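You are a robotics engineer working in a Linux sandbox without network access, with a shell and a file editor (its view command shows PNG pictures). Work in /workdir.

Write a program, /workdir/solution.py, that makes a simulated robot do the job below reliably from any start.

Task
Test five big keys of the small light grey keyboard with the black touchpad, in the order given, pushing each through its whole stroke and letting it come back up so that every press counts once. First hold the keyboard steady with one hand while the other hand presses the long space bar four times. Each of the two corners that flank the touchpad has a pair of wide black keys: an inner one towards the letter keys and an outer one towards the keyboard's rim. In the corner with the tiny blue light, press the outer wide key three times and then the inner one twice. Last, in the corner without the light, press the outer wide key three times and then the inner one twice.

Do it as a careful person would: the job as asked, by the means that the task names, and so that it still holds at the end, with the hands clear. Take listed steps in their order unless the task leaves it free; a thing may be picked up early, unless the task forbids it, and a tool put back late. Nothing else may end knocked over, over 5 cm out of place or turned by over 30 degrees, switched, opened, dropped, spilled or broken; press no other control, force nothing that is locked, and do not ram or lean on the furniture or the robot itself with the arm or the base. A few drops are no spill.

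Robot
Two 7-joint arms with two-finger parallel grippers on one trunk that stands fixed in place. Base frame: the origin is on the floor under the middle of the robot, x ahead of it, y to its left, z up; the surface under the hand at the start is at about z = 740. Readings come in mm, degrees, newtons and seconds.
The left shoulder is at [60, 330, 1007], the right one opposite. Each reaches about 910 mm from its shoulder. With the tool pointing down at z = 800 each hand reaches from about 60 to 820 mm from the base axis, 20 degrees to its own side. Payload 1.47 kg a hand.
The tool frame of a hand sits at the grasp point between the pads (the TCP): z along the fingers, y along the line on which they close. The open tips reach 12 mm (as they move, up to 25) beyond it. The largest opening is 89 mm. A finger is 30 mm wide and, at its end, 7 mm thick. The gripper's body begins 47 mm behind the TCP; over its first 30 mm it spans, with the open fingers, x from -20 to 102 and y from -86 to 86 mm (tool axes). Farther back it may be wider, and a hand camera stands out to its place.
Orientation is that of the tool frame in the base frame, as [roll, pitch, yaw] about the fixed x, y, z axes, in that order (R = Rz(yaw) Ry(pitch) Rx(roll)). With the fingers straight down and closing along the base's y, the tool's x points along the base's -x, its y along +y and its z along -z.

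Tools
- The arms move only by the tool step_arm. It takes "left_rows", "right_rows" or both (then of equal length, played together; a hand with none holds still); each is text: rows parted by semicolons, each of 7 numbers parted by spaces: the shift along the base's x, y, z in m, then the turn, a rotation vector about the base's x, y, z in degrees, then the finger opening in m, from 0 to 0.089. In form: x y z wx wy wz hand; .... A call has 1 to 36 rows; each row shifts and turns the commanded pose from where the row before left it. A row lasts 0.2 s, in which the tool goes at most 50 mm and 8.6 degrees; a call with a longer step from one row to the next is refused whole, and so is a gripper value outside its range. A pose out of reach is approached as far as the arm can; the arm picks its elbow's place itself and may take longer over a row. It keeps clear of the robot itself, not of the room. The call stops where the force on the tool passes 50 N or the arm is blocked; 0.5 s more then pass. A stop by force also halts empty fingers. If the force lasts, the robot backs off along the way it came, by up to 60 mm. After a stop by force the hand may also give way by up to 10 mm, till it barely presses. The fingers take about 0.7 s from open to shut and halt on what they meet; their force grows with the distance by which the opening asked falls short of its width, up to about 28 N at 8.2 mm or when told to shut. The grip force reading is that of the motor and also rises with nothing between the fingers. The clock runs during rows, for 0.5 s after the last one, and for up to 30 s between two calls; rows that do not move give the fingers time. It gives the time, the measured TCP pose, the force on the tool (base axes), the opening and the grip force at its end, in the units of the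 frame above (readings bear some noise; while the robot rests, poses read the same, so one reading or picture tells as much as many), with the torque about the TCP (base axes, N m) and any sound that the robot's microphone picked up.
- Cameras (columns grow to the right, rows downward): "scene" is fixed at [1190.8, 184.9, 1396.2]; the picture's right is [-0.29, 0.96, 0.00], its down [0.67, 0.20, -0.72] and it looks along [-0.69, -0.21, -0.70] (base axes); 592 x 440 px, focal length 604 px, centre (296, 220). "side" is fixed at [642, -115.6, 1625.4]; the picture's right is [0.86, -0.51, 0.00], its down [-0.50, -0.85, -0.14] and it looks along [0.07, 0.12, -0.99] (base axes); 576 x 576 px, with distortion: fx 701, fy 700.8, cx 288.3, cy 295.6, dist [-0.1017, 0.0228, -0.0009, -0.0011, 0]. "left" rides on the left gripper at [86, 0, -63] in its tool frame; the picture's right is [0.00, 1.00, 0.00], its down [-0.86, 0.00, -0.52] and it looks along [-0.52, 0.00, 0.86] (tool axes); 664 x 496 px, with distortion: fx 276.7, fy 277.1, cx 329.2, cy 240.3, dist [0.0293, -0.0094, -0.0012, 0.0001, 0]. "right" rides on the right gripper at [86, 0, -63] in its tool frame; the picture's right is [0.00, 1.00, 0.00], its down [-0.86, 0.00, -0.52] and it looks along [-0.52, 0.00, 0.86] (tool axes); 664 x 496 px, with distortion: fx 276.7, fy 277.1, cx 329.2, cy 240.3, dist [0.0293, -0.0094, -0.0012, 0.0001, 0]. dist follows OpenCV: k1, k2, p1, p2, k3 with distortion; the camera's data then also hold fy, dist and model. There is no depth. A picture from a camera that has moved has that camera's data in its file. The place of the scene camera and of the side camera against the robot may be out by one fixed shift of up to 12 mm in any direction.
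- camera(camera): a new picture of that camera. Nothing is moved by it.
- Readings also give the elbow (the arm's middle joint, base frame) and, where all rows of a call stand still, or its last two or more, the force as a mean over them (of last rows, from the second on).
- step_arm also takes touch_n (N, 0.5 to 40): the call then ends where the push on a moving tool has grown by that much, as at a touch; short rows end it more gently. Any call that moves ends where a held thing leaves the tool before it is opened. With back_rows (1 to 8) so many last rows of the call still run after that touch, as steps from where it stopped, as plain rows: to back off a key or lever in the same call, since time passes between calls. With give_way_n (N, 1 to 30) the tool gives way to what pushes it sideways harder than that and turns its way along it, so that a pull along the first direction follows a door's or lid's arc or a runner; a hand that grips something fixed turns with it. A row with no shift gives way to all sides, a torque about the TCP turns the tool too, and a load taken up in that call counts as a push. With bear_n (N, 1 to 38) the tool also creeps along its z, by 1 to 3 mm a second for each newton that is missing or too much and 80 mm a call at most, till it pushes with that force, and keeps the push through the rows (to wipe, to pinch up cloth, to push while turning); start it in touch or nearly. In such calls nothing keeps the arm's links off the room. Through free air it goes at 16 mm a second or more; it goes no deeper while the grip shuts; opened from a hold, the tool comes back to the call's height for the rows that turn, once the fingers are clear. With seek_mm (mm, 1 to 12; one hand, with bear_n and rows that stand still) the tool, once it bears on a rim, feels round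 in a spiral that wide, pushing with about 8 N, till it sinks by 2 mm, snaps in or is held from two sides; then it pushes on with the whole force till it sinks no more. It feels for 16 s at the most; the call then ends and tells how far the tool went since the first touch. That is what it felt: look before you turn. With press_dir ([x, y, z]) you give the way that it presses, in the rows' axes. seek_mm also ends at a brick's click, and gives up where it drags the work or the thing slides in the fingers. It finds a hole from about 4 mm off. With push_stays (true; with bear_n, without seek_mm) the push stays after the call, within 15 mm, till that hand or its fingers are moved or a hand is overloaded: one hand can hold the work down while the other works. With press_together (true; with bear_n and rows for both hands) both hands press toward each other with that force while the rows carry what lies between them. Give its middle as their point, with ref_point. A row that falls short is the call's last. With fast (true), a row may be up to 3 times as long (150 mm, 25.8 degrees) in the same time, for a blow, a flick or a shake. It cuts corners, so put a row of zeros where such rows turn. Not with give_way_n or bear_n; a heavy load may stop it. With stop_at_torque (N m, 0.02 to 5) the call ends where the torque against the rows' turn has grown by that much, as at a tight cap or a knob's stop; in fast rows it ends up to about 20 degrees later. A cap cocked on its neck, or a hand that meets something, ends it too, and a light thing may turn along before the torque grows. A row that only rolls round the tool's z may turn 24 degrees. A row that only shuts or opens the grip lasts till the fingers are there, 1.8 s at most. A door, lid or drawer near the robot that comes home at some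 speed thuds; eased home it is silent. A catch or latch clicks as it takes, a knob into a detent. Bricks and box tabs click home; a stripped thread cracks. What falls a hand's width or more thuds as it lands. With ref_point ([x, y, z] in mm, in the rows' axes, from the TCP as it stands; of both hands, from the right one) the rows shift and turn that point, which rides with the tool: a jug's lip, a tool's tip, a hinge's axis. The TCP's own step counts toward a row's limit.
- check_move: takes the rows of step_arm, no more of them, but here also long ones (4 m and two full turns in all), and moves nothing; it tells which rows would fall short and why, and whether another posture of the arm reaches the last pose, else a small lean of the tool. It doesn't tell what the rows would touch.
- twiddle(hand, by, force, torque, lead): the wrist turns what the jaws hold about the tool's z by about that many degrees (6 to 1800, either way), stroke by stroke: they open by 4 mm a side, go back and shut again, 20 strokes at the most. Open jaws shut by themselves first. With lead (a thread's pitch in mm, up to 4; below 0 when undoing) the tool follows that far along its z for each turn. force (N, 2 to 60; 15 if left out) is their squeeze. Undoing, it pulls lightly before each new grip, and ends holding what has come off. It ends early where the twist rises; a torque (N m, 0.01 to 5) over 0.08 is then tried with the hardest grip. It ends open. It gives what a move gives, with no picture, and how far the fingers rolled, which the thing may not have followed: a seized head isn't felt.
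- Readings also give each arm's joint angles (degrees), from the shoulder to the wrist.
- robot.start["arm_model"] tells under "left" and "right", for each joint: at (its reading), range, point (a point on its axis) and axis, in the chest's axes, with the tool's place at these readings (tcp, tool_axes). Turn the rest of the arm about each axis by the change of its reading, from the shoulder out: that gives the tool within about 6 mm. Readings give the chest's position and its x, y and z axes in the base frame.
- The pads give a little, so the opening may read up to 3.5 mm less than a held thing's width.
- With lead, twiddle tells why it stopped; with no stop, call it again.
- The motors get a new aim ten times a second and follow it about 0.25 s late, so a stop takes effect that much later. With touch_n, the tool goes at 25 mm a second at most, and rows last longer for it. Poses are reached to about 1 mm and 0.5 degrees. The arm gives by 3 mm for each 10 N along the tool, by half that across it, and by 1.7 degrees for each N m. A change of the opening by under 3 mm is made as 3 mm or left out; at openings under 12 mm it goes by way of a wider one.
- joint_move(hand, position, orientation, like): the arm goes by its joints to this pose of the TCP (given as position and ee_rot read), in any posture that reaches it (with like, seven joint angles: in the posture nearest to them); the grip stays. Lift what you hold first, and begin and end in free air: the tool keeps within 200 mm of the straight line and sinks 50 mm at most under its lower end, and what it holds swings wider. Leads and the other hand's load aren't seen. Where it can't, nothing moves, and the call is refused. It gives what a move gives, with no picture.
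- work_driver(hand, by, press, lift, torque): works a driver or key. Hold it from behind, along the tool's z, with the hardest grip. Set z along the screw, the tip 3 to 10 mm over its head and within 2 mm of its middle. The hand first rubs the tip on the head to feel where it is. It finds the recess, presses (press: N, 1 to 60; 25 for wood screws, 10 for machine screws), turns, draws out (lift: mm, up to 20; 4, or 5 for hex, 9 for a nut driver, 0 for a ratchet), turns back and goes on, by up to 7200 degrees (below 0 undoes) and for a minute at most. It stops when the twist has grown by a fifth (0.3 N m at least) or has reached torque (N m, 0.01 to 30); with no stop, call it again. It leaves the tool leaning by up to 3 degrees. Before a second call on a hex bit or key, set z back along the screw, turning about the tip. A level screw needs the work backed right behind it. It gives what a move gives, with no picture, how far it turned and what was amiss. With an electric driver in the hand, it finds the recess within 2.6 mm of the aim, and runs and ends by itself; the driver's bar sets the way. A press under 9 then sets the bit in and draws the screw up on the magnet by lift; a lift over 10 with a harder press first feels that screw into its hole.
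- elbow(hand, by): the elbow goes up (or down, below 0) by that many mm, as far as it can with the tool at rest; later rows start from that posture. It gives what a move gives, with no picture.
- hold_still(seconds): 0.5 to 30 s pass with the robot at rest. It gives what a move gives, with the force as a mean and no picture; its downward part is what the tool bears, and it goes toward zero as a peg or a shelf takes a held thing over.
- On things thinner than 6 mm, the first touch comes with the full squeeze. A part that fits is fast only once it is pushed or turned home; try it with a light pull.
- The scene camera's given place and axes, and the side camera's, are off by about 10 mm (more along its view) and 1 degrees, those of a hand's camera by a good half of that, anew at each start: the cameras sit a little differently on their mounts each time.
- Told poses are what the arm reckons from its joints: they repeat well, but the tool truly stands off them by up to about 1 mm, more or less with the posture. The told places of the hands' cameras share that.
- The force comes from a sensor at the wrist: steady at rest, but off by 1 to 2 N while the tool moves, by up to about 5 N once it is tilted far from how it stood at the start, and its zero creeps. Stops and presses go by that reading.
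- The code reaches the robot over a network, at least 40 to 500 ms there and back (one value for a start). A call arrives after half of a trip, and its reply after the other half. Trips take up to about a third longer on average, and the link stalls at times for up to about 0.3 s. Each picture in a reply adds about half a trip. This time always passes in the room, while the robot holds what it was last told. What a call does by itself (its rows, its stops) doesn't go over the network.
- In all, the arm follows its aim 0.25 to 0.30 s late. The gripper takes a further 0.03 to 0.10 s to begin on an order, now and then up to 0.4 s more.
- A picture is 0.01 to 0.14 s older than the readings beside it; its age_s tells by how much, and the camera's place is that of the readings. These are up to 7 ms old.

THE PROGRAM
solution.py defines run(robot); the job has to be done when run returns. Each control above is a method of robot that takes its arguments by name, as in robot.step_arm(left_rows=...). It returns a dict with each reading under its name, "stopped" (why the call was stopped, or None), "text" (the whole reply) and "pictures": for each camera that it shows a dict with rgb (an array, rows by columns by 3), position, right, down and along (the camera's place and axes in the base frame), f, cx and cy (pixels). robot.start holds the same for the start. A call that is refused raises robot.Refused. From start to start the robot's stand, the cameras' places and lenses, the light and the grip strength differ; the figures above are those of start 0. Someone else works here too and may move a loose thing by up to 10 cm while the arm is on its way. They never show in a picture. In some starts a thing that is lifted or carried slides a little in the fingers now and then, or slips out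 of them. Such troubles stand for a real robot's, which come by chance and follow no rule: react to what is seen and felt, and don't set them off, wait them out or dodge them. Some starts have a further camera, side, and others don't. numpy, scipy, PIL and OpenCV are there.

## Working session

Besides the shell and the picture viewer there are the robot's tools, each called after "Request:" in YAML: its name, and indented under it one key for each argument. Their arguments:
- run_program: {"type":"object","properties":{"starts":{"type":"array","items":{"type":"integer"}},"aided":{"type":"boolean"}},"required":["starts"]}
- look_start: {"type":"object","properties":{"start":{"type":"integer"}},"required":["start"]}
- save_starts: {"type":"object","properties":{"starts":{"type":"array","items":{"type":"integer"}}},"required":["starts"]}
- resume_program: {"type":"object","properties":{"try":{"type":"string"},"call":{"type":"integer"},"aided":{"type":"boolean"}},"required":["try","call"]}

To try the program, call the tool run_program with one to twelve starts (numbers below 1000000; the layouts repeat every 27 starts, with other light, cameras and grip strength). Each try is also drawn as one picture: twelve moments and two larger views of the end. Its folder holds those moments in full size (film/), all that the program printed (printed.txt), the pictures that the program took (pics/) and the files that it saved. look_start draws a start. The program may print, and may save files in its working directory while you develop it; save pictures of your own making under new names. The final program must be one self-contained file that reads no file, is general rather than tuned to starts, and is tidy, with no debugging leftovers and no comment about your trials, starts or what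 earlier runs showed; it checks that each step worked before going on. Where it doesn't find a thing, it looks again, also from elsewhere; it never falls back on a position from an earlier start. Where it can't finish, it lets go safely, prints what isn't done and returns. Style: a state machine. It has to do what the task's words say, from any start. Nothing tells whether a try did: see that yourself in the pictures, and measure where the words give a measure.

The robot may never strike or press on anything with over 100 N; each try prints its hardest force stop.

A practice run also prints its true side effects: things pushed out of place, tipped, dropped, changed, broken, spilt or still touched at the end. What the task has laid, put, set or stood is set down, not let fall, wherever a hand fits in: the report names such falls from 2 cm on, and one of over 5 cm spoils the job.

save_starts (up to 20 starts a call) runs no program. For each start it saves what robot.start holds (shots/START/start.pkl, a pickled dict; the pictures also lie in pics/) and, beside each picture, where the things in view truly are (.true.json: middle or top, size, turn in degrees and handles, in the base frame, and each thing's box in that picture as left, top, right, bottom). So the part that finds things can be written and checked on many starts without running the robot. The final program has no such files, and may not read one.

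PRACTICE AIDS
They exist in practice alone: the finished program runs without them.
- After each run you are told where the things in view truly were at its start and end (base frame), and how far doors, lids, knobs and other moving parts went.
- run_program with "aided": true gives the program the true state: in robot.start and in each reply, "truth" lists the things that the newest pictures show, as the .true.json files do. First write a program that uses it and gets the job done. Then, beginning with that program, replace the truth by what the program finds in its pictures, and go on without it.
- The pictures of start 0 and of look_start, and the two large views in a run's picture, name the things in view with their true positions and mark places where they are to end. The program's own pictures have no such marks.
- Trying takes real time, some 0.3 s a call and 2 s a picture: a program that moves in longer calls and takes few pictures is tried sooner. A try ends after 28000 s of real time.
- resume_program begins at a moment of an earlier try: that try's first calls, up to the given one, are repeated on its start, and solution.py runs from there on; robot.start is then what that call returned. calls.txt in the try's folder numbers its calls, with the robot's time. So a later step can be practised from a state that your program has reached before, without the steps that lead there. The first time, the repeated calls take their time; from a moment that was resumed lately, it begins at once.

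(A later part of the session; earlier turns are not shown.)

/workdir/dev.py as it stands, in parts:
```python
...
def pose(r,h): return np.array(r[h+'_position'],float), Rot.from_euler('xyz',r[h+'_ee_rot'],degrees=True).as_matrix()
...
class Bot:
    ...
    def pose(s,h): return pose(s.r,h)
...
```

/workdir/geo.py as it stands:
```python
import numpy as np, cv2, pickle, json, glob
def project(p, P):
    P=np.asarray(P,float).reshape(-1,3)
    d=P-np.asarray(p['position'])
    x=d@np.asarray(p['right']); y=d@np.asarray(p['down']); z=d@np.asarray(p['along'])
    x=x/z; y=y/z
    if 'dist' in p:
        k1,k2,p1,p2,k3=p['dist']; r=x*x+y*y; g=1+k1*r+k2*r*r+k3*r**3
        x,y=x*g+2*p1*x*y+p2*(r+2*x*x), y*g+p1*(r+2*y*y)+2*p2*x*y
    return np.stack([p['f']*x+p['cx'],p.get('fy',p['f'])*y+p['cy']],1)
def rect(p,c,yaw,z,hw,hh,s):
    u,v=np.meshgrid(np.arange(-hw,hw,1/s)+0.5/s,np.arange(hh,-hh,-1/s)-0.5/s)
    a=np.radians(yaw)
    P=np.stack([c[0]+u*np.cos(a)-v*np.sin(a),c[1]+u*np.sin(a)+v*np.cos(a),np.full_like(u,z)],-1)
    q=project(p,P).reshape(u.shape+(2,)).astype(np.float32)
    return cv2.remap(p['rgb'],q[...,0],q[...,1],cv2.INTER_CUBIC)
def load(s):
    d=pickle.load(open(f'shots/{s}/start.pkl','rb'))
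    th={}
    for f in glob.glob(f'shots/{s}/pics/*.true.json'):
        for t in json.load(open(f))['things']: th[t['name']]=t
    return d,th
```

```bash
cd /workdir; cat > vis.py <<'EOF'
import cv2
import numpy as np
from scipy.optimize import least_squares
from scipy.spatial.transform import Rotation

TABLE_Z = 740.0
KEY_TOP = 15.2
KEY_MID = 14.2
SPACE_BAR = (0.0, -38.3, 39.0, 7.0)
TOUCHPAD = (0.0, 25.5, 45.0, 34.0)
def outer_key(side): return (50.0 * side, 32.7, 18.0, 13.0)
def inner_key(side): return (47.0 * side, 17.6, 18.0, 10.5)
KEYS = np.array(
    [(-61.6 + 11.2 * i, 0.3 - 9.6 * j, 8.6, 7.0) for i in range(12) for j in range(4)]
    + [(u, -38.3, w, 7.0) for u, w in ((-56, 11), (-42, 11), (-28, 11), (28, 12), (48.7, 25))]
    + [(31.0 * side, v, 6.0, 8.0) for side in (-1, 1) for v in (14.5, 26.0, 37.5)]
    + [SPACE_BAR] + [key(side) for key in (outer_key, inner_key) for side in (-1, 1)])
FACE = np.array([(-70, -45), (70, -45), (72, 10), (60, 44), (-60, 44), (-72, 10)], float)
LIGHT = (62.0, 13.0)

def turn(axis, degrees):
    return Rotation.from_euler(axis, degrees, degrees=True).as_matrix()

def on_keyboard(pose, u, v, height=KEY_MID):
    x, y, z, yaw = pose
    c, s = np.cos(np.radians(yaw)), np.sin(np.radians(yaw))
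    u, v = np.asarray(u, float), np.asarray(v, float)
    return np.stack([x + c * u - s * v, y + s * u + c * v, np.full_like(u, z + height)], -1)

def draw_face(half_u, half_v, scale):
    """Top view of the keyboard (case 1, keys 0) and the mask of its face."""
    fine = 4 * scale
    size = (int(2 * half_v * fine), int(2 * half_u * fine))
    face, mask = np.ones(size, np.float32), np.zeros(size, np.float32)
    for u, v, w, h in [*KEYS, TOUCHPAD]:
        face[round((half_v + v - h / 2) * fine):round((half_v + v + h / 2) * fine),
             round((half_u + u - w / 2) * fine):round((half_u + u + w / 2) * fine)] = 0
    cv2.fillPoly(mask, [np.round((FACE + (half_u, half_v)) * fine).astype(np.int32)], 1)
    return [cv2.resize(a, None, fx=0.25, fy=0.25, interpolation=cv2.INTER_AREA) for a in (face, mask)]

def blur(image, sigma):
    return cv2.GaussianBlur(image, (0, 0), sigma)

def contrast(grey, valid):
    """Light-dark pattern at one pixel a millimetre, independent of the lighting."""
    detail = (blur(grey, 0.8) - blur(grey * valid, 7) / (blur(valid, 7) + 1e-6)) * valid
    return detail / np.sqrt(blur(detail ** 2, 7) + 0.01)

class View:
    def __init__(self, picture):
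        self.rgb = np.asarray(picture["rgb"], np.float32)
        self.grey = np.log(self.rgb.mean(axis=2) + 12)
        self.position = np.array(picture["position"], float)
        self.axes = np.array([picture[k] for k in ("right", "down", "along")], float)
        self.focal = np.array([picture["f"], picture.get("fy", picture["f"])], float)
        self.centre = np.array([picture["cx"], picture["cy"]], float)
        self.dist = picture.get("dist", [0.0] * 5)

    def project(self, points, mount):
        seen = (points - self.position) @ self.axes.T
        seen = seen @ Rotation.from_rotvec(mount[3:], degrees=True).as_matrix().T + mount[:3]
        depth = np.maximum(seen[..., 2], 1.0)
        x, y = seen[..., 0] / depth, seen[..., 1] / depth
        k1, k2, p1, p2, k3 = self.dist
        r2 = np.minimum(x * x + y * y, 3.0)
        radial = 1 + r2 * (k1 + r2 * (k2 + r2 * k3))
        bent = np.stack([x * radial + 2 * p1 * x * y + p2 * (r2 + 2 * x * x),
                         y * radial + 2 * p2 * x * y + p1 * (r2 + 2 * y * y)], -1)
        return bent * self.focal + self.centre

    def top_view(self, image, pose, mount, half_u, half_v, scale):
        u, v = np.meshgrid((np.arange(2 * half_u * scale) + 0.5) / scale - half_u,
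                           (np.arange(2 * half_v * scale) + 0.5) / scale - half_v)
        pixels = np.clip(self.project(on_keyboard(pose, u, v), mount), -1e4, 1e4).astype(np.float32)
        valid = np.all((pixels >= 0) & (pixels <= np.array(image.shape[1::-1]) - 1), axis=-1)
        return cv2.remap(image, pixels, None, cv2.INTER_LINEAR, borderMode=cv2.BORDER_REPLICATE), valid.astype(np.float32)

    def search(self, around, mount, reach, swing):
        """Best match of the whole keyboard within reach (mm) and swing (degrees) of a pose."""
        half = 90
        pattern = contrast(*self.top_view(self.grey, around, mount, reach + half, reach + half, 1))
        face, mask = draw_face(half, half, 1)
        face = contrast(face, mask)
        face /= (face ** 2).sum()
        best_score, best = -1.0, None
        for angle in np.arange(-swing, swing + 1, 2.5):
            spin = cv2.getRotationMatrix2D((half - 0.5, half - 0.5), -angle, 1.0)
            scores = cv2.matchTemplate(pattern, cv2.warpAffine(face, spin, face.shape), cv2.TM_CCORR)
            _, score, _, (column, line) = cv2.minMaxLoc(scores)
            if score > best_score:
                x, y, _ = on_keyboard(around, column - reach, line - reach)
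                best_score, best = score, np.array([x, y, around[2], around[3] + angle])
        return best_score, best

    def match_keys(self, pose, mount):
        """The keys that show near where the pose puts them: their (u, v) and their pixels."""
        half_u, half_v, scale, border, slack = 80, 54, 3, 3.0, 9
        top, valid = self.top_view(self.grey, pose, mount, half_u, half_v, scale)
        top = cv2.morphologyEx(top, cv2.MORPH_OPEN, np.ones((OPEN, OPEN), np.uint8))
        face = blur(draw_face(half_u, half_v, scale)[0], 1.5)
        keys, places = [], []
        for u, v, w, h in KEYS:
            left, right = (round((half_u + u + s * (w / 2 + border)) * scale) for s in (-1, 1))
            low, high = (round((half_v + v + s * (h / 2 + border)) * scale) for s in (-1, 1))
            window = np.s_[low - slack:high + slack, left - slack:right + slack]
            scores = cv2.matchTemplate(top[window], face[low:high, left:right], cv2.TM_CCOEFF_NORMED)
            _, score, _, (i, j) = cv2.minMaxLoc(scores)
            if score < THR or not valid[window].all() or not (0 < i < 2 * slack and 0 < j < 2 * slack):
                continue
            du = i - slack + peak_offset(*scores[j, i - 1:i + 2])
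            dv = j - slack + peak_offset(*scores[j - 1:j + 2, i])
            keys.append((u, v))
            places.append((u + du / scale, v + dv / scale))
        keys, places = np.reshape(keys, (-1, 2)), np.reshape(places, (-1, 2))
        return keys, self.project(on_keyboard(pose, *places.T), mount)
OPEN=3; THR=0.7
def peak_offset(before, peak, after):
    return 0.5 * (after - before) / max(2 * peak - before - after, 1e-6)

def misses(view, matches, pose, mount):
    keys, pixels = matches
    return (view.project(on_keyboard(pose, *keys.T), mount) - pixels).ravel()

MOUNT_SPREAD = np.array([5.0, 5.0, 5.0, 0.7, 0.7, 0.7])

def fit_pose(view, matches, pose, mount):
    def placed(p): return np.array([p[0], p[1], pose[2], p[2]])
    fit = least_squares(lambda p: misses(view, matches, placed(p), mount), pose[[0, 1, 3]], loss="soft_l1")
    return placed(fit.x), float(np.median(np.abs(fit.fun)))

def fit_mount(sightings, pose, mount, W=3.0):
    def errors(p):
        return np.concatenate([misses(view, matches, p[:4], p[4:]) for view, matches in sightings] + [W * p[4:] / MOUNT_SPREAD])
    fit = least_squares(errors, np.r_[pose, mount], loss="soft_l1")
    return fit.x[:4], fit.x[4:], max(float(np.median(np.abs(misses(view, matches, fit.x[:4], fit.x[4:])))) for view, matches in sightings)
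EOF
cat > t1.py <<'EOF'
from vis import *
import geo,time,sys
from multiprocessing import Pool
np.set_printoptions(precision=2,suppress=True,linewidth=170)
def one(n):
    cv2.setNumThreads(1)
    d,th=geo.load(n); k=th['mini keyboard']; out=f'{n:2d}'
    for c in ('scene','side','left','right'):
        v=View(d['pictures'][c]); t=time.time()
        s,p=v.search(np.array([700,0,740,0.]),np.zeros(6),350,180)
        e=np.array([p[0]-k['centre'][0],p[1]-k['centre'][1],(p[3]-k['yaw']+180)%360-180])
        out+=f' | {c} {s:.2f} '+(str(e.round().astype(int)) if np.abs(e).max()<40 else 'FALSE')
    return out+' %.1fs'%(time.time()-t)
if __name__=='__main__':
    with Pool(4) as p:
        for o in p.map(one,range(40)): print(o)
EOF
nproc; time python3 t1.py
```

```text
2
 0 | scene 0.73 [ 4 11 -1] | side 0.73 [10 -3 -1] | left 0.24 [-2 -2 -1] | right 0.24 [ 4  0 -1] 3.1s
 1 | scene 0.66 [-8 13 -1] | side 0.61 [ 5 -4 -1] | left 0.26 [-9  0  2] | right 0.64 [-11  -2   2] 2.8s
 2 | scene 0.77 [ -2 -11   2] | side 0.73 [ 6 -1  2] | left 0.37 [ 0 -3 -1] | right 0.40 [2 7 2] 2.8s
 3 | scene 0.76 [-1 20 -1] | side 0.77 [ 1  4 -1] | left 0.68 [ 7  3 -1] | right 0.48 [-17  -6   2] 3.0s
 4 | scene 0.63 [-7  6  2] | side 0.83 [ 7 -6 -1] | left 0.67 [-4  0 -1] | right 0.37 [ 1 -3 -1] 2.8s
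 5 | scene 0.72 [-10  13  -1] | side 0.74 [-1  3  2] | left 0.53 [-5  3 -1] | right 0.61 [18  7 -1] 3.0s
 6 | scene 0.82 [-6  7 -1] | side 0.81 [ 8  1 -1] | left 0.38 [-9 10 -1] | right 0.66 [1 7 2] 3.1s
 7 | scene 0.71 [-29 -11  -1] | side 0.79 [-7  6  2] | left 0.46 [  6 -12   2] | right 0.54 [13  8 -1] 2.9s
 8 | scene 0.82 [-6 -6 -1] | side 0.73 [-11   8  -1] | left 0.55 [-6 -4 -1] | right 0.18 FALSE 2.9s
 9 | scene 0.76 [-6  0 -1] | side 0.73 [ 1 -7 -1] | left 0.26 [13 -5  2] | right 0.69 [-13  -8   2] 2.9s
10 | scene 0.73 [ 7  4 -1] | side 0.67 [ 8 -5 -1] | left 0.69 [ 4 -7 -1] | right 0.55 [0 9 2] 2.8s
11 | scene 0.78 [-3 -7 -1] | side 0.63 [-10  -2  -1] | left 0.57 [ 4  7 -1] | right 0.77 [-2 -5 -1] 2.9s
12 | scene 0.59 [-5 18 -1] | side 0.74 [ -1 -16  -1] | left 0.45 [14 -7 -1] | right 0.57 [-1 13  2] 3.1s
13 | scene 0.82 [-5 13  2] | side 0.81 [ 2  6 -1] | left 0.23 [16 -6 -1] | right 0.38 [ 1 -6  2] 2.8s
14 | scene 0.74 [ 5 20  2] | side 0.77 [14  0 -1] | left 0.36 [-5 15  2] | right 0.58 [ 2 14  2] 2.9s
15 | scene 0.68 [-1 15 -1] | side 0.72 [ 5 -9  2] | left 0.51 [-1 -4 -1] | right 0.57 [-9  2 -1] 3.0s
16 | scene 0.79 [ 0 12  2] | side 0.71 [ 1 -7 -1] | left 0.66 [-1  3 -1] | right 0.67 [-8 -5 -1] 2.9s
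17 | scene 0.59 [-9  5  2] | side 0.72 [-6 10  2] | left 0.51 [ 3 -1  2] | right 0.22 [-1  7  2] 3.0s
18 | scene 0.77 [-10  -7  -1] | side 0.79 [ 0  6 -1] | left 0.38 [14 -6 -1] | right 0.65 [-10  -7   2] 3.0s
19 | scene 0.74 [-1 13 -1] | side 0.79 [ 9 -7 -1] | left 0.27 [-4 -1 -1] | right 0.61 [ 0 -6 -1] 2.8s
20 | scene 0.71 [-3 12 -1] | side 0.77 [ 7 -1 -1] | left 0.49 [ 6 -1 -1] | right 0.73 [-2  3 -1] 3.1s
21 | scene 0.65 [ 0 -6  2] | side 0.79 [-1 -4 -1] | left 0.42 [ 17 -14  -1] | right 0.75 [ 5 -6 -1] 3.0s
22 | scene 0.80 [ 0  0 -1] | side 0.71 [12 -2 -1] | left 0.52 [ 0  0 -1] | right 0.73 [ 3  7 -1] 2.8s
23 | scene 0.81 [ 1 -8  2] | side 0.83 [-3 10 -1] | left 0.52 [-13   0  -1] | right 0.61 [-11   6  -1] 3.0s
24 | scene 0.77 [-3 15  2] | side 0.73 [-3 -3 -1] | left 0.53 [ 8 -5  2] | right 0.42 [-1  0  2] 2.9s
25 | scene 0.68 [-4  2 -1] | side 0.74 [ 0 11 -1] | left 0.25 [-5 -4 -1] | right 0.71 [ 7 -2  2] 3.0s
26 | scene 0.79 [-5  4 -1] | side 0.77 [  3 -15  -1] | left 0.42 [-11  -3  -1] | right 0.75 [13  9 -1] 3.2s
27 | scene 0.80 [-2  4  2] | side 0.74 [  0 -15   2] | left 0.25 [14 -9 -1] | right 0.70 [-5 -6 -1] 3.0s
28 | scene 0.78 [ 1 -5  2] | side 0.81 [  8 -12  -1] | left 0.27 [-2  1  2] | right 0.58 [-3 -6 -1] 3.0s
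29 | scene 0.71 [22 25 -1] | side 0.77 [10 -4 -1] | left 0.26 [ 8 11  2] | right 0.18 FALSE 3.1s
30 | scene 0.79 [ 4  0 -1] | side 0.79 [ 5 13 -1] | left 0.34 [10  2  2] | right 0.54 [-13  -7  -1] 3.0s
31 | scene 0.61 [ 9  5 -1] | side 0.78 [ 8 -4 -1] | left 0.40 [  0 -14  -1] | right 0.36 [-9 -3  2] 3.0s
32 | scene 0.77 [-26 -11   2] | side 0.79 [-9  5 -1] | left 0.54 [-1 -2 -1] | right 0.18 FALSE 3.0s
33 | scene 0.63 [ 5 -2 -1] | side 0.82 [-7 -2 -1] | left 0.44 [-12   3  -1] | right 0.37 [ -2 -10  -1] 2.8s
34 | scene 0.77 [-8 16 -1] | side 0.75 [ 6  6 -1] | left 0.50 [ 8 -5 -1] | right 0.36 [5 3 2] 3.0s
35 | scene 0.66 [-4  2 -1] | side 0.75 [13  5 -1] | left 0.48 [ 4 -3 -1] | right 0.58 [ 2  1 -1] 2.9s
36 | scene 0.78 [-5 -7 -1] | side 0.67 [ 5  1 -1] | left 0.18 [-7  2 -1] | right 0.16 FALSE 1.3s
37 | scene 0.68 [-2 -7  2] | side 0.67 [-4 -4 -1] | left 0.64 [-8  4 -1] | right 0.72 [ 4 -2 -1] 1.5s
38 | scene 0.78 [-11  -4  -1] | side 0.82 [-1  2 -1] | left 0.35 [-6 -9 -1] | right 0.36 [-3  1 -1] 1.5s
39 | scene 0.73 [ 5 10  2] | side 0.82 [ 7 -6 -1] | left 0.39 [-12   8   2] | right 0.78 [-5  5  2] 1.4s
real	2m5.723s
user	3m40.429s
sys	0m6.411s
```

```bash
cd /workdir; cat > t2.py <<'EOF'
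from vis import *
import vis,pickle,time,sys
np.set_printoptions(precision=2,suppress=True,linewidth=170)
def sight(v,pose,mount,reach,swing):
    s,p=v.search(pose,mount,reach,swing)
    for _ in range(2):
        m=v.match_keys(p,mount)
        if len(m[0])<6: return s,p,m,9
        p,e=fit_pose(v,m,p,mount)
    return s,p,m,e
if __name__=='__main__':
  for n in (3,6,7,11,26):
    log=pickle.load(open(f'runs/013_start{n}/log.pkl','rb'))
    for h in ('left','right'):
        L=[l for l in log if l[0]==h]
        views=[l for l in L if l[3]=='view']; c,yaw=views[1][4]
        pose=np.array([c[0]+10,c[1]-10,740,yaw+2]); mount=np.zeros(6); S=[]
        for l in views:
            v=View(l[2]); s,p,m,e=sight(v,pose,mount,40,5); S.append((v,m,p,s,e))
        p,mount,e=fit_mount([x[:2] for x in S],S[0][2],mount)
        S2=[(x[0],x[0].match_keys(p,mount)) for x in S]
        p,mount,e=fit_mount(S2,p,mount)
        print(n,h,'n',[len(x[1][0]) for x in S],[len(x[1][0]) for x in S2],'s',np.array([x[3] for x in S]),'err',p-[c[0],c[1],740,yaw],'mount',mount,'res %.2f'%e)
        o=[]
        for l in L:
            if l[3] in('view','ready'): continue
            v=View(l[2]); s,q,m,e=sight(v,p,mount,20,5); c,yaw=l[4]
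            o.append('%s %.2f %d %.2f %s'%(l[3],s,len(m[0]),e,(q-[c[0],c[1],740,yaw])[[0,1,3]].round(1)))
        print('    ',' | '.join(o))
EOF
time python3 t2.py
```

```text
3 left n [26, 16, 11, 11, 10] [36, 24, 22, 20, 16] s [0.46 0.37 0.31 0.31 0.3 ] err [-0.14 -0.47 -0.4  -0.17] mount [-0.78  8.23  8.54  0.02  0.05  0.17] res 0.22
     space 0.58 12 0.36 [-0.1 -0.3 -0. ] | play 0.29 6 0.48 [-1.   0.6  0.1] | stop 0.40 8 0.39 [-0.5  0.4 -0.2] | copy 0.36 5 9.00 [ 1.1  0.2 -0.2] | mute 0.44 7 0.23 [ 0.6  0.1 -0. ]
3 right n [40, 25, 13, 24, 31] [40, 26, 14, 25, 31] s [0.57 0.5  0.53 0.52 0.55] err [ 0.55 -0.35  0.21 -0.57] mount [ 0.   -5.05  6.01 -0.04 -0.64 -0.64] res 0.23
     space 0.50 7 0.40 [ 0.5  0.6 -0.7] | play 0.12 1 9.00 [-0.1  1.9 -0.6] | stop 0.13 0 9.00 [-0.7  1.  -0.6] | copy 0.52 11 0.18 [ 1.1  0.5 -0.6] | mute 0.53 12 0.15 [ 1.1  0.7 -0.7]
6 left n [38, 19, 12, 14, 7] [41, 33, 23, 21, 11] s [0.54 0.52 0.47 0.45 0.44] err [-1.15 -0.13 -0.47  0.12] mount [ 6.61 -1.52 -5.42  0.47  0.66  0.32] res 0.61
     space 0.59 13 0.28 [-1.3  0.   0.2] | play 0.29 6 0.46 [-2.1  0.7  0.5] | stop 0.37 7 0.39 [-1.4  0.4  0.1] | copy 0.35 7 0.31 [-2.1  0.1  0.2] | mute 0.47 16 0.21 [-2.  -0.3  0.2]
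6 right n [39, 25, 12, 23, 29] [39, 29, 14, 25, 29] s [0.64 0.58 0.58 0.55 0.57] err [ 0.19  0.07  0.92 -0.28] mount [ 1.72  6.38 -1.15  0.43  0.34 -0.56] res 0.34
     space 0.53 7 0.45 [ 0.5  0.5 -0.4] | play 0.15 1 9.00 [-0.2  0.9 -0.3] | stop 0.17 0 9.00 [ 0.6  0.3 -0.3] | copy 0.57 15 0.30 [-0.1  0.3 -0.2] | mute 0.55 12 0.19 [-0.5 -0.7 -0.3]
7 left n [21, 7, 9, 15, 11] [22, 15, 15, 17, 12] s [0.48 0.36 0.4  0.36 0.42] err [-0.76  0.42 -0.    0.08] mount [-3.09  2.1  -7.94  0.06 -0.3  -0.1 ] res 0.31
     space 0.56 9 0.27 [-0.7  0.4  0.3] | play 0.29 6 0.51 [-1.2  0.9  0.2] | stop 0.41 9 0.41 [-1.3  0.6  0.1] | copy 0.34 5 9.00 [-0.1  0.3  0.1] | mute 0.39 6 0.30 [-1.1  0.2  0.3]
7 right n [30, 3, 2, 10, 23] [46, 39, 19, 28, 36] s [0.42 0.27 0.31 0.28 0.38] err [ 0.82  1.    0.67 -0.36] mount [  0.17   3.92 -11.02  -0.21   0.26  -0.11] res 0.23
     space 0.55 11 0.62 [ 0.4  1.5 -0.5] | play 0.17 1 9.00 [-0.4  1.4 -0.4] | stop 0.17 1 9.00 [ 0.9  1.7 -0.4] | copy 0.57 17 0.23 [ 0.5  1.2 -0.2] | mute 0.56 18 0.19 [ 0.9  0.5 -0.2]
11 left n [29, 22, 18, 17, 16] [29, 20, 18, 17, 15] s [0.62 0.59 0.54 0.54 0.53] err [-0.27  0.31 -0.44  0.02] mount [ 3.51  1.47  2.72 -0.41  0.4   0.14] res 0.26
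     space 0.58 9 0.18 [-0.2  0.2  0. ] | play 0.23 6 0.42 [-0.9  0.4  0.3] | stop 0.39 8 0.42 [-0.6  1.1 -0.1] | copy 0.36 5 9.00 [-0.4  0.7  0. ] | mute 0.44 7 0.21 [-0.7  0.3  0.1]
11 right n [40, 34, 25, 20, 26] [41, 34, 24, 21, 27] s [0.64 0.65 0.63 0.57 0.58] err [ 2.31 -0.66  0.54 -0.05] mount [-1.16 -1.13  2.56  0.31  0.1   0.23] res 0.29
     space 0.53 8 0.50 [ 2.6 -0.5  0. ] | play 0.12 0 9.00 [ 2.9  0.2 -0. ] | stop 0.16 0 9.00 [ 2.9  0.2 -0. ] | copy 0.56 19 0.16 [ 1.9 -0.5  0. ] | mute 0.56 18 0.16 [ 2.4 -1.1  0.1]
26 left n [29, 15, 12, 19, 9] [30, 17, 14, 20, 12] s [0.59 0.55 0.49 0.52 0.47] err [ 0.81 -1.44  0.51 -0.19] mount [-4.14  0.55 -1.84  0.93  0.05  0.7 ] res 0.49
     space 0.58 10 0.33 [ 0.7 -1.7 -0.1] | play 0.31 7 0.35 [ 0.4 -1.8 -0.2] | stop 0.38 8 0.37 [ 0.4 -0.9 -0.1] | copy 0.34 5 9.00 [ 0.6 -1.  -0.2] | mute 0.42 7 0.26 [ 0.1 -1.4  0.1]
26 right n [44, 32, 24, 27, 26] [41, 33, 22, 27, 28] s [0.64 0.62 0.61 0.54 0.54] err [-0.45  0.19  0.43 -0.21] mount [ 6.74  4.45  2.87 -0.19  0.08  0.37] res 0.21
     space 0.51 7 0.49 [-0.6  0.8 -0.4] | play 0.14 0 9.00 [-1.2  2.4 -0.2] | stop 0.14 0 9.00 [-0.3  1.8 -0.2] | copy 0.57 21 0.20 [-0.3  0.1 -0.2] | mute 0.55 19 0.17 [-0.8  0.6 -0.3]
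real	0m17.006s
user	0m14.812s
sys	0m1.608s
```

```bash
cd /workdir; cat > t3.py <<'EOF'
from t2 import *
n=int(sys.argv[1]); log=pickle.load(open(f'runs/013_start{n}/log.pkl','rb')); ims=[]
for h,idx in (('left',(1,2,3,5,6,7)),('right',(1,3,4,6,7,9))):
    L=[l for l in log if l[0]==h]
    for i in idx:
        l=L[i]; c,yaw=l[4]; v=View(l[2]); s,p,m,e=sight(v,np.array([c[0],c[1],740,yaw]),np.zeros(6),20,5)
        im=l[2]['rgb'][:,:,::-1].copy(); im=(255*(im/255)**0.7).astype(np.uint8)
        for q in m[1]: cv2.circle(im,(int(q[0]),int(q[1])),2,(0,255,0),-1)
        cv2.putText(im,f'{h} {l[3]} {s:.2f}',(130,30),0,.7,(0,255,255),2)
        ims.append(im[:420,110:550])
cv2.imwrite('v/a.png',np.vstack([np.hstack(ims[i:i+4]) for i in (0,4,8)]))
EOF
python3 t3.py 7
```

```text
(no output)
```

View /workdir/v/a.png

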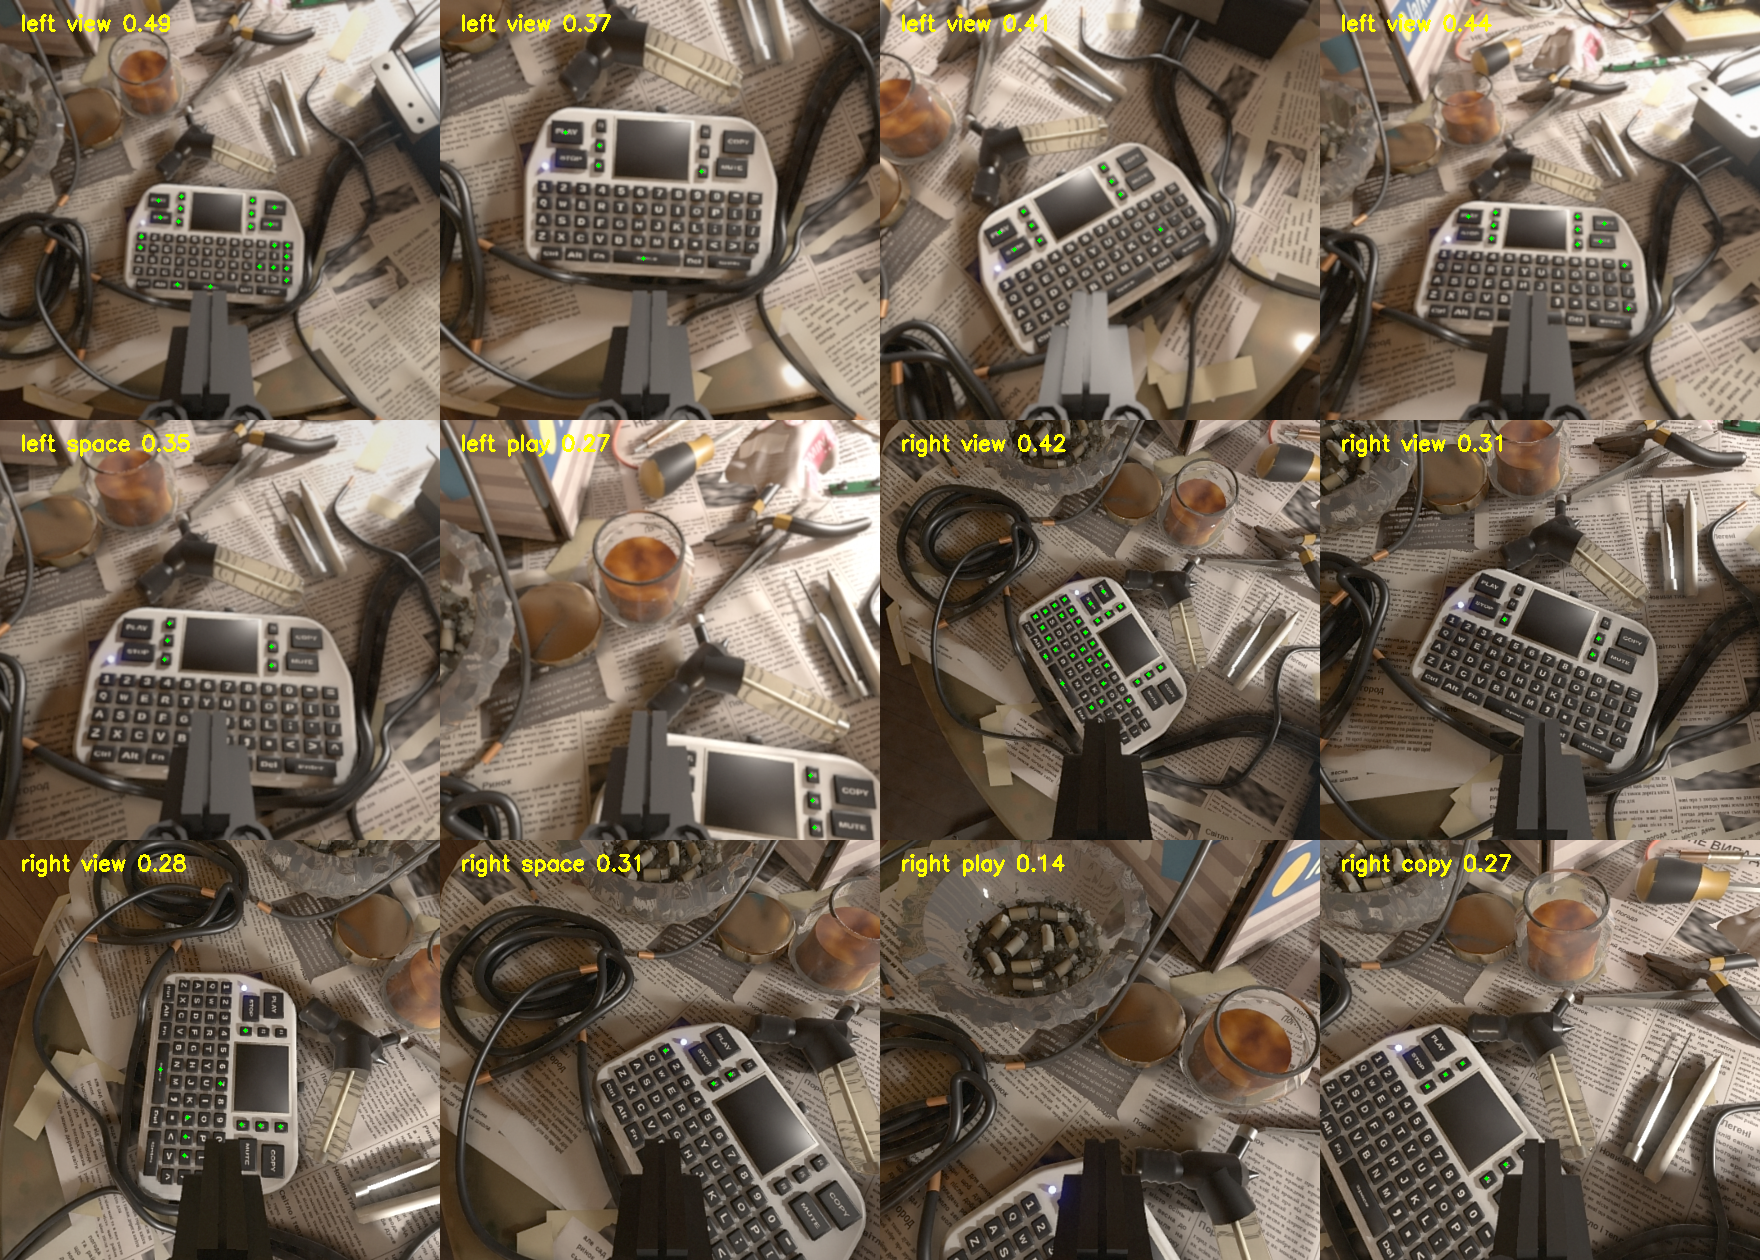

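```bash
cd /workdir; cat > t4.py <<'EOF'
from t2 import *
# mean rectified appearance, gripper mask and LED statistics
acc=[];mx={}
for n in (3,6,7,11,26):
    log=pickle.load(open(f'runs/013_start{n}/log.pkl','rb'))
    for h in ('left','right'):
        L=[l for l in log if l[0]==h]; views=[l for l in L if l[3]=='view']; c,yaw=views[1][4]
        pose=np.array([c[0],c[1],740,yaw]); mount=np.zeros(6); S=[]
        for l in views:
            v=View(l[2]); s,p,m,e=sight(v,pose,mount,20,5); S.append((v,m,p,s,e))
        p,mount,e=fit_mount([x[:2] for x in S],S[0][2],mount)
        p,mount,e=fit_mount([(x[0],x[0].match_keys(p,mount)) for x in S],p,mount)
        o=[]
        for x in S:
            t,_=x[0].top_view(x[0].rgb,p,mount,85,58,6); acc.append(t/np.median(t[300:400,100:900])*80)
            t,_=x[0].top_view(x[0].rgb,p,mount,85,58,2); lg=np.log(t+12); bl=blur(lg[...,2]-lg[...,0],1); br=blur(lg[...,2],1)
            r=[]
            for sd in (-1,1):
                w=np.s_[(58+6)*2:(58+20)*2,(85+62*sd-5)*2:(85+62*sd+5)*2]
                r.append('%.2f/%.2f'%(np.percentile(bl[w],97)-np.median(bl[30:200,50:290]),br[w].max()-np.median(br[w])))
            o.append(' '.join(r))
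        print(n,h,' | '.join(o))
        if n==3 and h=='left': full=[l[2]['rgb'] for l in L if l[3] in('space',)]
        if n==7 and h=='right': full+=[l[2]['rgb'] for l in L if l[3] in('play',)]
m=np.median(acc,0)[::-1]; m=np.clip(255*(m/255)**0.7,0,255).astype(np.uint8)[:,:,::-1].copy()
for u,v,w,h in KEYS: cv2.rectangle(m,(round((85+u-w/2)*6),round((58-v-h/2)*6)),(round((85+u+w/2)*6),round((58-v+h/2)*6)),(0,255,0),1)
for u in range(-80,81,10): cv2.putText(m,str(u),((85+u)*6-10,12),0,.4,(0,255,255)); cv2.line(m,((85+u)*6,15),((85+u)*6,30),(0,255,255))
for v in range(-50,51,10): cv2.putText(m,str(v),(2,(58-v)*6),0,.4,(0,255,255)); cv2.line(m,(1000,(58-v)*6),(1020,(58-v)*6),(0,255,255))
f=np.hstack(full)[:,:,::-1]; f=(255*(f/255)**0.6).astype(np.uint8)
out=np.zeros((696+496,1328,3),np.uint8); out[:696,:1020]=m; out[696:]=f
cv2.imwrite('v/a.png',out)
EOF
python3 t4.py
```

```text
3 left 0.28/0.36 0.03/0.07 | 0.35/0.41 0.02/0.06 | 0.36/0.34 0.02/0.05 | 0.31/0.30 0.02/0.06 | 0.26/0.41 0.02/0.05
3 right 0.20/0.14 0.03/0.08 | 0.25/0.15 0.04/0.06 | 0.31/0.12 0.02/0.12 | 0.23/0.08 -0.03/0.12 | 0.20/0.20 0.05/0.11
6 left 0.22/0.43 0.03/0.06 | 0.39/0.36 0.02/0.07 | 0.36/0.31 0.01/0.08 | 0.37/0.26 0.03/0.07 | 0.33/0.39 0.01/0.06
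6 right 0.24/0.51 0.05/0.06 | 0.33/0.48 0.04/0.08 | 0.32/0.51 0.03/0.12 | 0.37/0.52 0.04/1.55 | 0.24/0.47 0.07/0.09
7 left 0.22/0.39 0.03/0.05 | 0.44/0.38 0.02/0.06 | 0.31/0.34 0.00/0.08 | 0.31/0.33 0.02/0.07 | 0.23/0.41 0.01/0.06
7 right 0.24/0.55 0.04/0.06 | 0.33/0.54 0.02/0.07 | 0.38/0.60 0.02/0.08 | 0.32/0.51 0.04/1.78 | 0.27/0.52 0.06/0.12
11 left 0.31/0.34 0.02/0.06 | 0.44/0.09 0.03/0.06 | 0.38/0.22 0.02/0.07 | 0.35/0.23 0.03/0.07 | 0.27/0.26 0.01/0.07
11 right 0.36/0.72 0.04/0.08 | 0.38/0.72 0.02/0.08 | 0.40/0.78 0.02/0.07 | 0.35/0.72 0.01/0.24 | 0.34/0.66 0.05/0.18
26 left 0.26/0.44 0.03/0.05 | 0.52/0.39 0.02/0.08 | 0.46/0.32 0.01/0.07 | 0.38/0.33 0.02/0.07 | 0.29/0.40 0.01/0.07
26 right 0.40/0.60 0.05/0.06 | 0.31/0.60 0.04/0.08 | 0.51/0.61 0.03/0.08 | 0.39/0.58 -0.09/0.11 | 0.49/0.58 0.08/0.12
```

View /workdir/v/a.png

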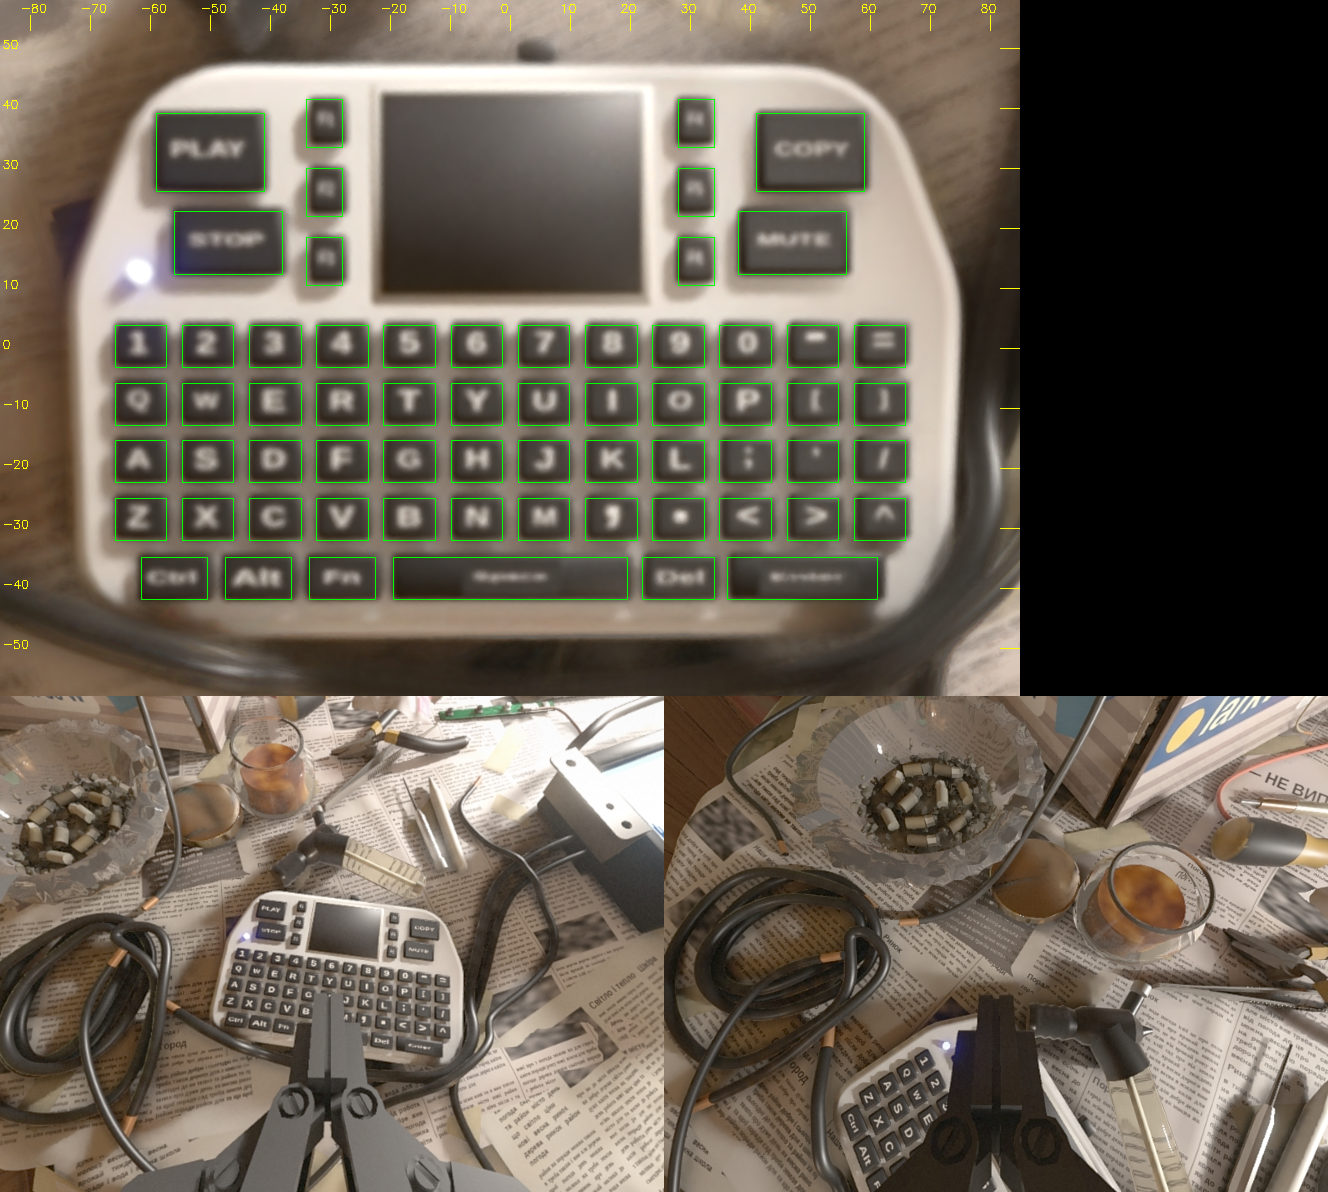

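```bash
cd /workdir; python3 - <<'EOF'
s=open('vis.py').read()
s=s.replace('''    for u, v, w, h in [*KEYS, TOUCHPAD]:
        face[round((half_v + v - h / 2) * fine):round((half_v + v + h / 2) * fine),
             round((half_u + u - w / 2) * fine):round((half_u + u + w / 2) * fine)] = 0
''','''    def paint(u, v, w, h, shade):
        face[round((half_v + v - h / 2) * fine):round((half_v + v + h / 2) * fine),
             round((half_u + u - w / 2) * fine):round((half_u + u + w / 2) * fine)] = shade
    paint(*TOUCHPAD, 0)
    for u, v, w, h in KEYS:
        paint(u, v, w, h, 0)
        paint(u, v, 0.4 * w, 3.4, LEG if 7<w<13 else LEG/2)
''')
s=s.replace("OPEN=3; THR=0.7","OPEN=1; THR=0.55; LEG=0.8")
open('vis.py','w').write(s)
EOF
cat > t5.py <<'EOF'
from t2 import *
logs={n:pickle.load(open(f'runs/013_start{n}/log.pkl','rb')) for n in (3,6,7,11,26)}
for OPEN,THR,LEG in [(3,.7,0),(3,.5,0),(1,.55,.5),(1,.55,.8),(1,.65,.8),(1,.55,1.1)]:
  vis.OPEN,vis.THR,vis.LEG=OPEN,THR,LEG; N=[];E=[];Rs=[];SC=[];T=[]
  for n,log in logs.items():
    for h in ('left','right'):
        L=[l for l in log if l[0]==h]; views=[l for l in L if l[3]=='view']; c,yaw=views[1][4]
        pose=np.array([c[0],c[1],740,yaw]); mount=np.zeros(6); S=[]
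        for l in views:
            v=View(l[2]); s,p,m,e=sight(v,pose,mount,20,5); S.append((v,m,p,s,e))
        p,mount,e=fit_mount([x[:2] for x in S],S[0][2],mount)
        S2=[(x[0],x[0].match_keys(p,mount)) for x in S]
        p,mount,e=fit_mount(S2,p,mount)
        N.append([len(x[1][0]) for x in S]+[len(x[1][0]) for x in S2]); E.append(p-[c[0],c[1],740,yaw]); Rs.append(e); SC.append([x[3] for x in S])
  print(OPEN,THR,LEG,'n min',np.min(N,0),'mean',np.mean(N,0).round(),'score min',np.min(SC,0),'err mean',np.mean(E,0),'sd',np.std(E,0),'max',np.abs(E).max(0),'res',np.mean(Rs).round(2),np.max(Rs).round(2))
EOF
python3 t5.py
```

```text
3 0.7 0 n min [21  3  3  9  5 23 14 14 17 11] mean [34. 20. 14. 18. 18. 37. 27. 18. 22. 22.] score min [0.42 0.27 0.31 0.28 0.31] err mean [ 0.19 -0.1   0.19 -0.16] sd [0.94 0.64 0.48 0.2 ] max [2.31 1.43 0.92 0.57] res 0.32 0.61
3 0.5 0 n min [51 29 29 22 28 51 48 44 34 39] mean [57. 53. 50. 47. 45. 57. 59. 56. 53. 48.] score min [0.42 0.27 0.31 0.28 0.31] err mean [ 0.24 -0.12  0.15 -0.16] sd [0.98 0.61 0.56 0.31] max [2.44 1.34 1.04 0.82] res 0.27 0.54
1 0.55 0.5 n min [51 33 34 33 30 51 58 56 43 45] mean [58. 55. 52. 49. 46. 58. 61. 60. 54. 50.] score min [0.44 0.27 0.31 0.28 0.3 ] err mean [ 0.26 -0.17  0.28 -0.17] sd [0.97 0.62 0.54 0.3 ] max [2.45 1.42 0.97 0.83] res 0.26 0.46
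1 0.55 0.8 n min [51 34 35 36 31 51 58 58 53 47] mean [58. 57. 54. 50. 49. 59. 61. 61. 56. 53.] score min [0.44 0.27 0.3  0.28 0.29] err mean [ 0.27 -0.19  0.33 -0.17] sd [0.97 0.62 0.54 0.3 ] max [2.46 1.44 1.01 0.82] res 0.25 0.45
1 0.65 0.8 n min [50 33 31 23 27 51 56 54 35 39] mean [57. 54. 49. 47. 42. 57. 60. 57. 52. 46.] score min [0.44 0.27 0.3  0.28 0.29] err mean [ 0.27 -0.19  0.32 -0.15] sd [0.97 0.62 0.52 0.3 ] max [2.47 1.43 1.01 0.84] res 0.26 0.5
1 0.55 1.1 n min [51 32 36 37 31 51 59 58 53 47] mean [58. 57. 55. 51. 50. 59. 61. 61. 56. 54.] score min [0.43 0.26 0.28 0.28 0.27] err mean [ 0.27 -0.21  0.38 -0.17] sd [0.97 0.63 0.54 0.3 ] max [2.46 1.47 1.05 0.81] res 0.25 0.44
```

```bash
cd /workdir; cat > t6.py <<'EOF'
from t2 import *
ims=[]
for n in (3,6,7,11,26):
    log=pickle.load(open(f'runs/013_start{n}/log.pkl','rb')); col=[]
    for h in ('left','right'):
        L=[l for l in log if l[0]==h]; views=[l for l in L if l[3]=='view']; c,yaw=views[1][4]
        pose=np.array([c[0],c[1],740,yaw]); mount=np.zeros(6); S=[]
        for l in views:
            v=View(l[2]); s,p,m,e=sight(v,pose,mount,20,5); S.append((v,m,p,s,e))
        p,mount,e=fit_mount([x[:2] for x in S],S[0][2],mount)
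        p,mount,e=fit_mount([(x[0],x[0].match_keys(p,mount)) for x in S],p,mount)
        pos,R=views[0][1]; v=S[0][0]
        pts=pos+np.array([[14.7,-6,24],[14.7,6,24]])@R.T
        q=v.project(pts,mount)
        G=[np.hypot(cv2.Sobel(x[0].grey,cv2.CV_32F,1,0),cv2.Sobel(x[0].grey,cv2.CV_32F,0,1)) for x in S]
        g=np.median(G,0); x0,y0=int(q.mean(0)[0])-32,int(q.mean(0)[1])-20
        a=np.mean([x[0].rgb for x in S],0)[y0:y0+64,x0:x0+64,::-1]; a=(255*(a/255)**0.6).astype(np.uint8)
        b=np.clip(g[y0:y0+64,x0:x0+64]*70,0,255).astype(np.uint8); b=np.dstack([b]*3)
        t=[]
        for im in (a,b):
            im=cv2.resize(im,None,fx=5,fy=5,interpolation=cv2.INTER_NEAREST)
            for k in q: cv2.circle(im,(int((k[0]-x0+.5)*5),int((k[1]-y0+.5)*5)),4,(0,0,255),-1)
            t.append(im)
        cv2.putText(t[0],f'{n} {h} '+str((p-[c[0],c[1],740,yaw])[:3].round(1)),(5,20),0,.6,(0,255,0),2)
        col+=t
    ims.append(np.vstack(col))
cv2.imwrite('v/a.png',np.hstack(ims))
EOF
python3 t6.py
```

```text
(no output)
```

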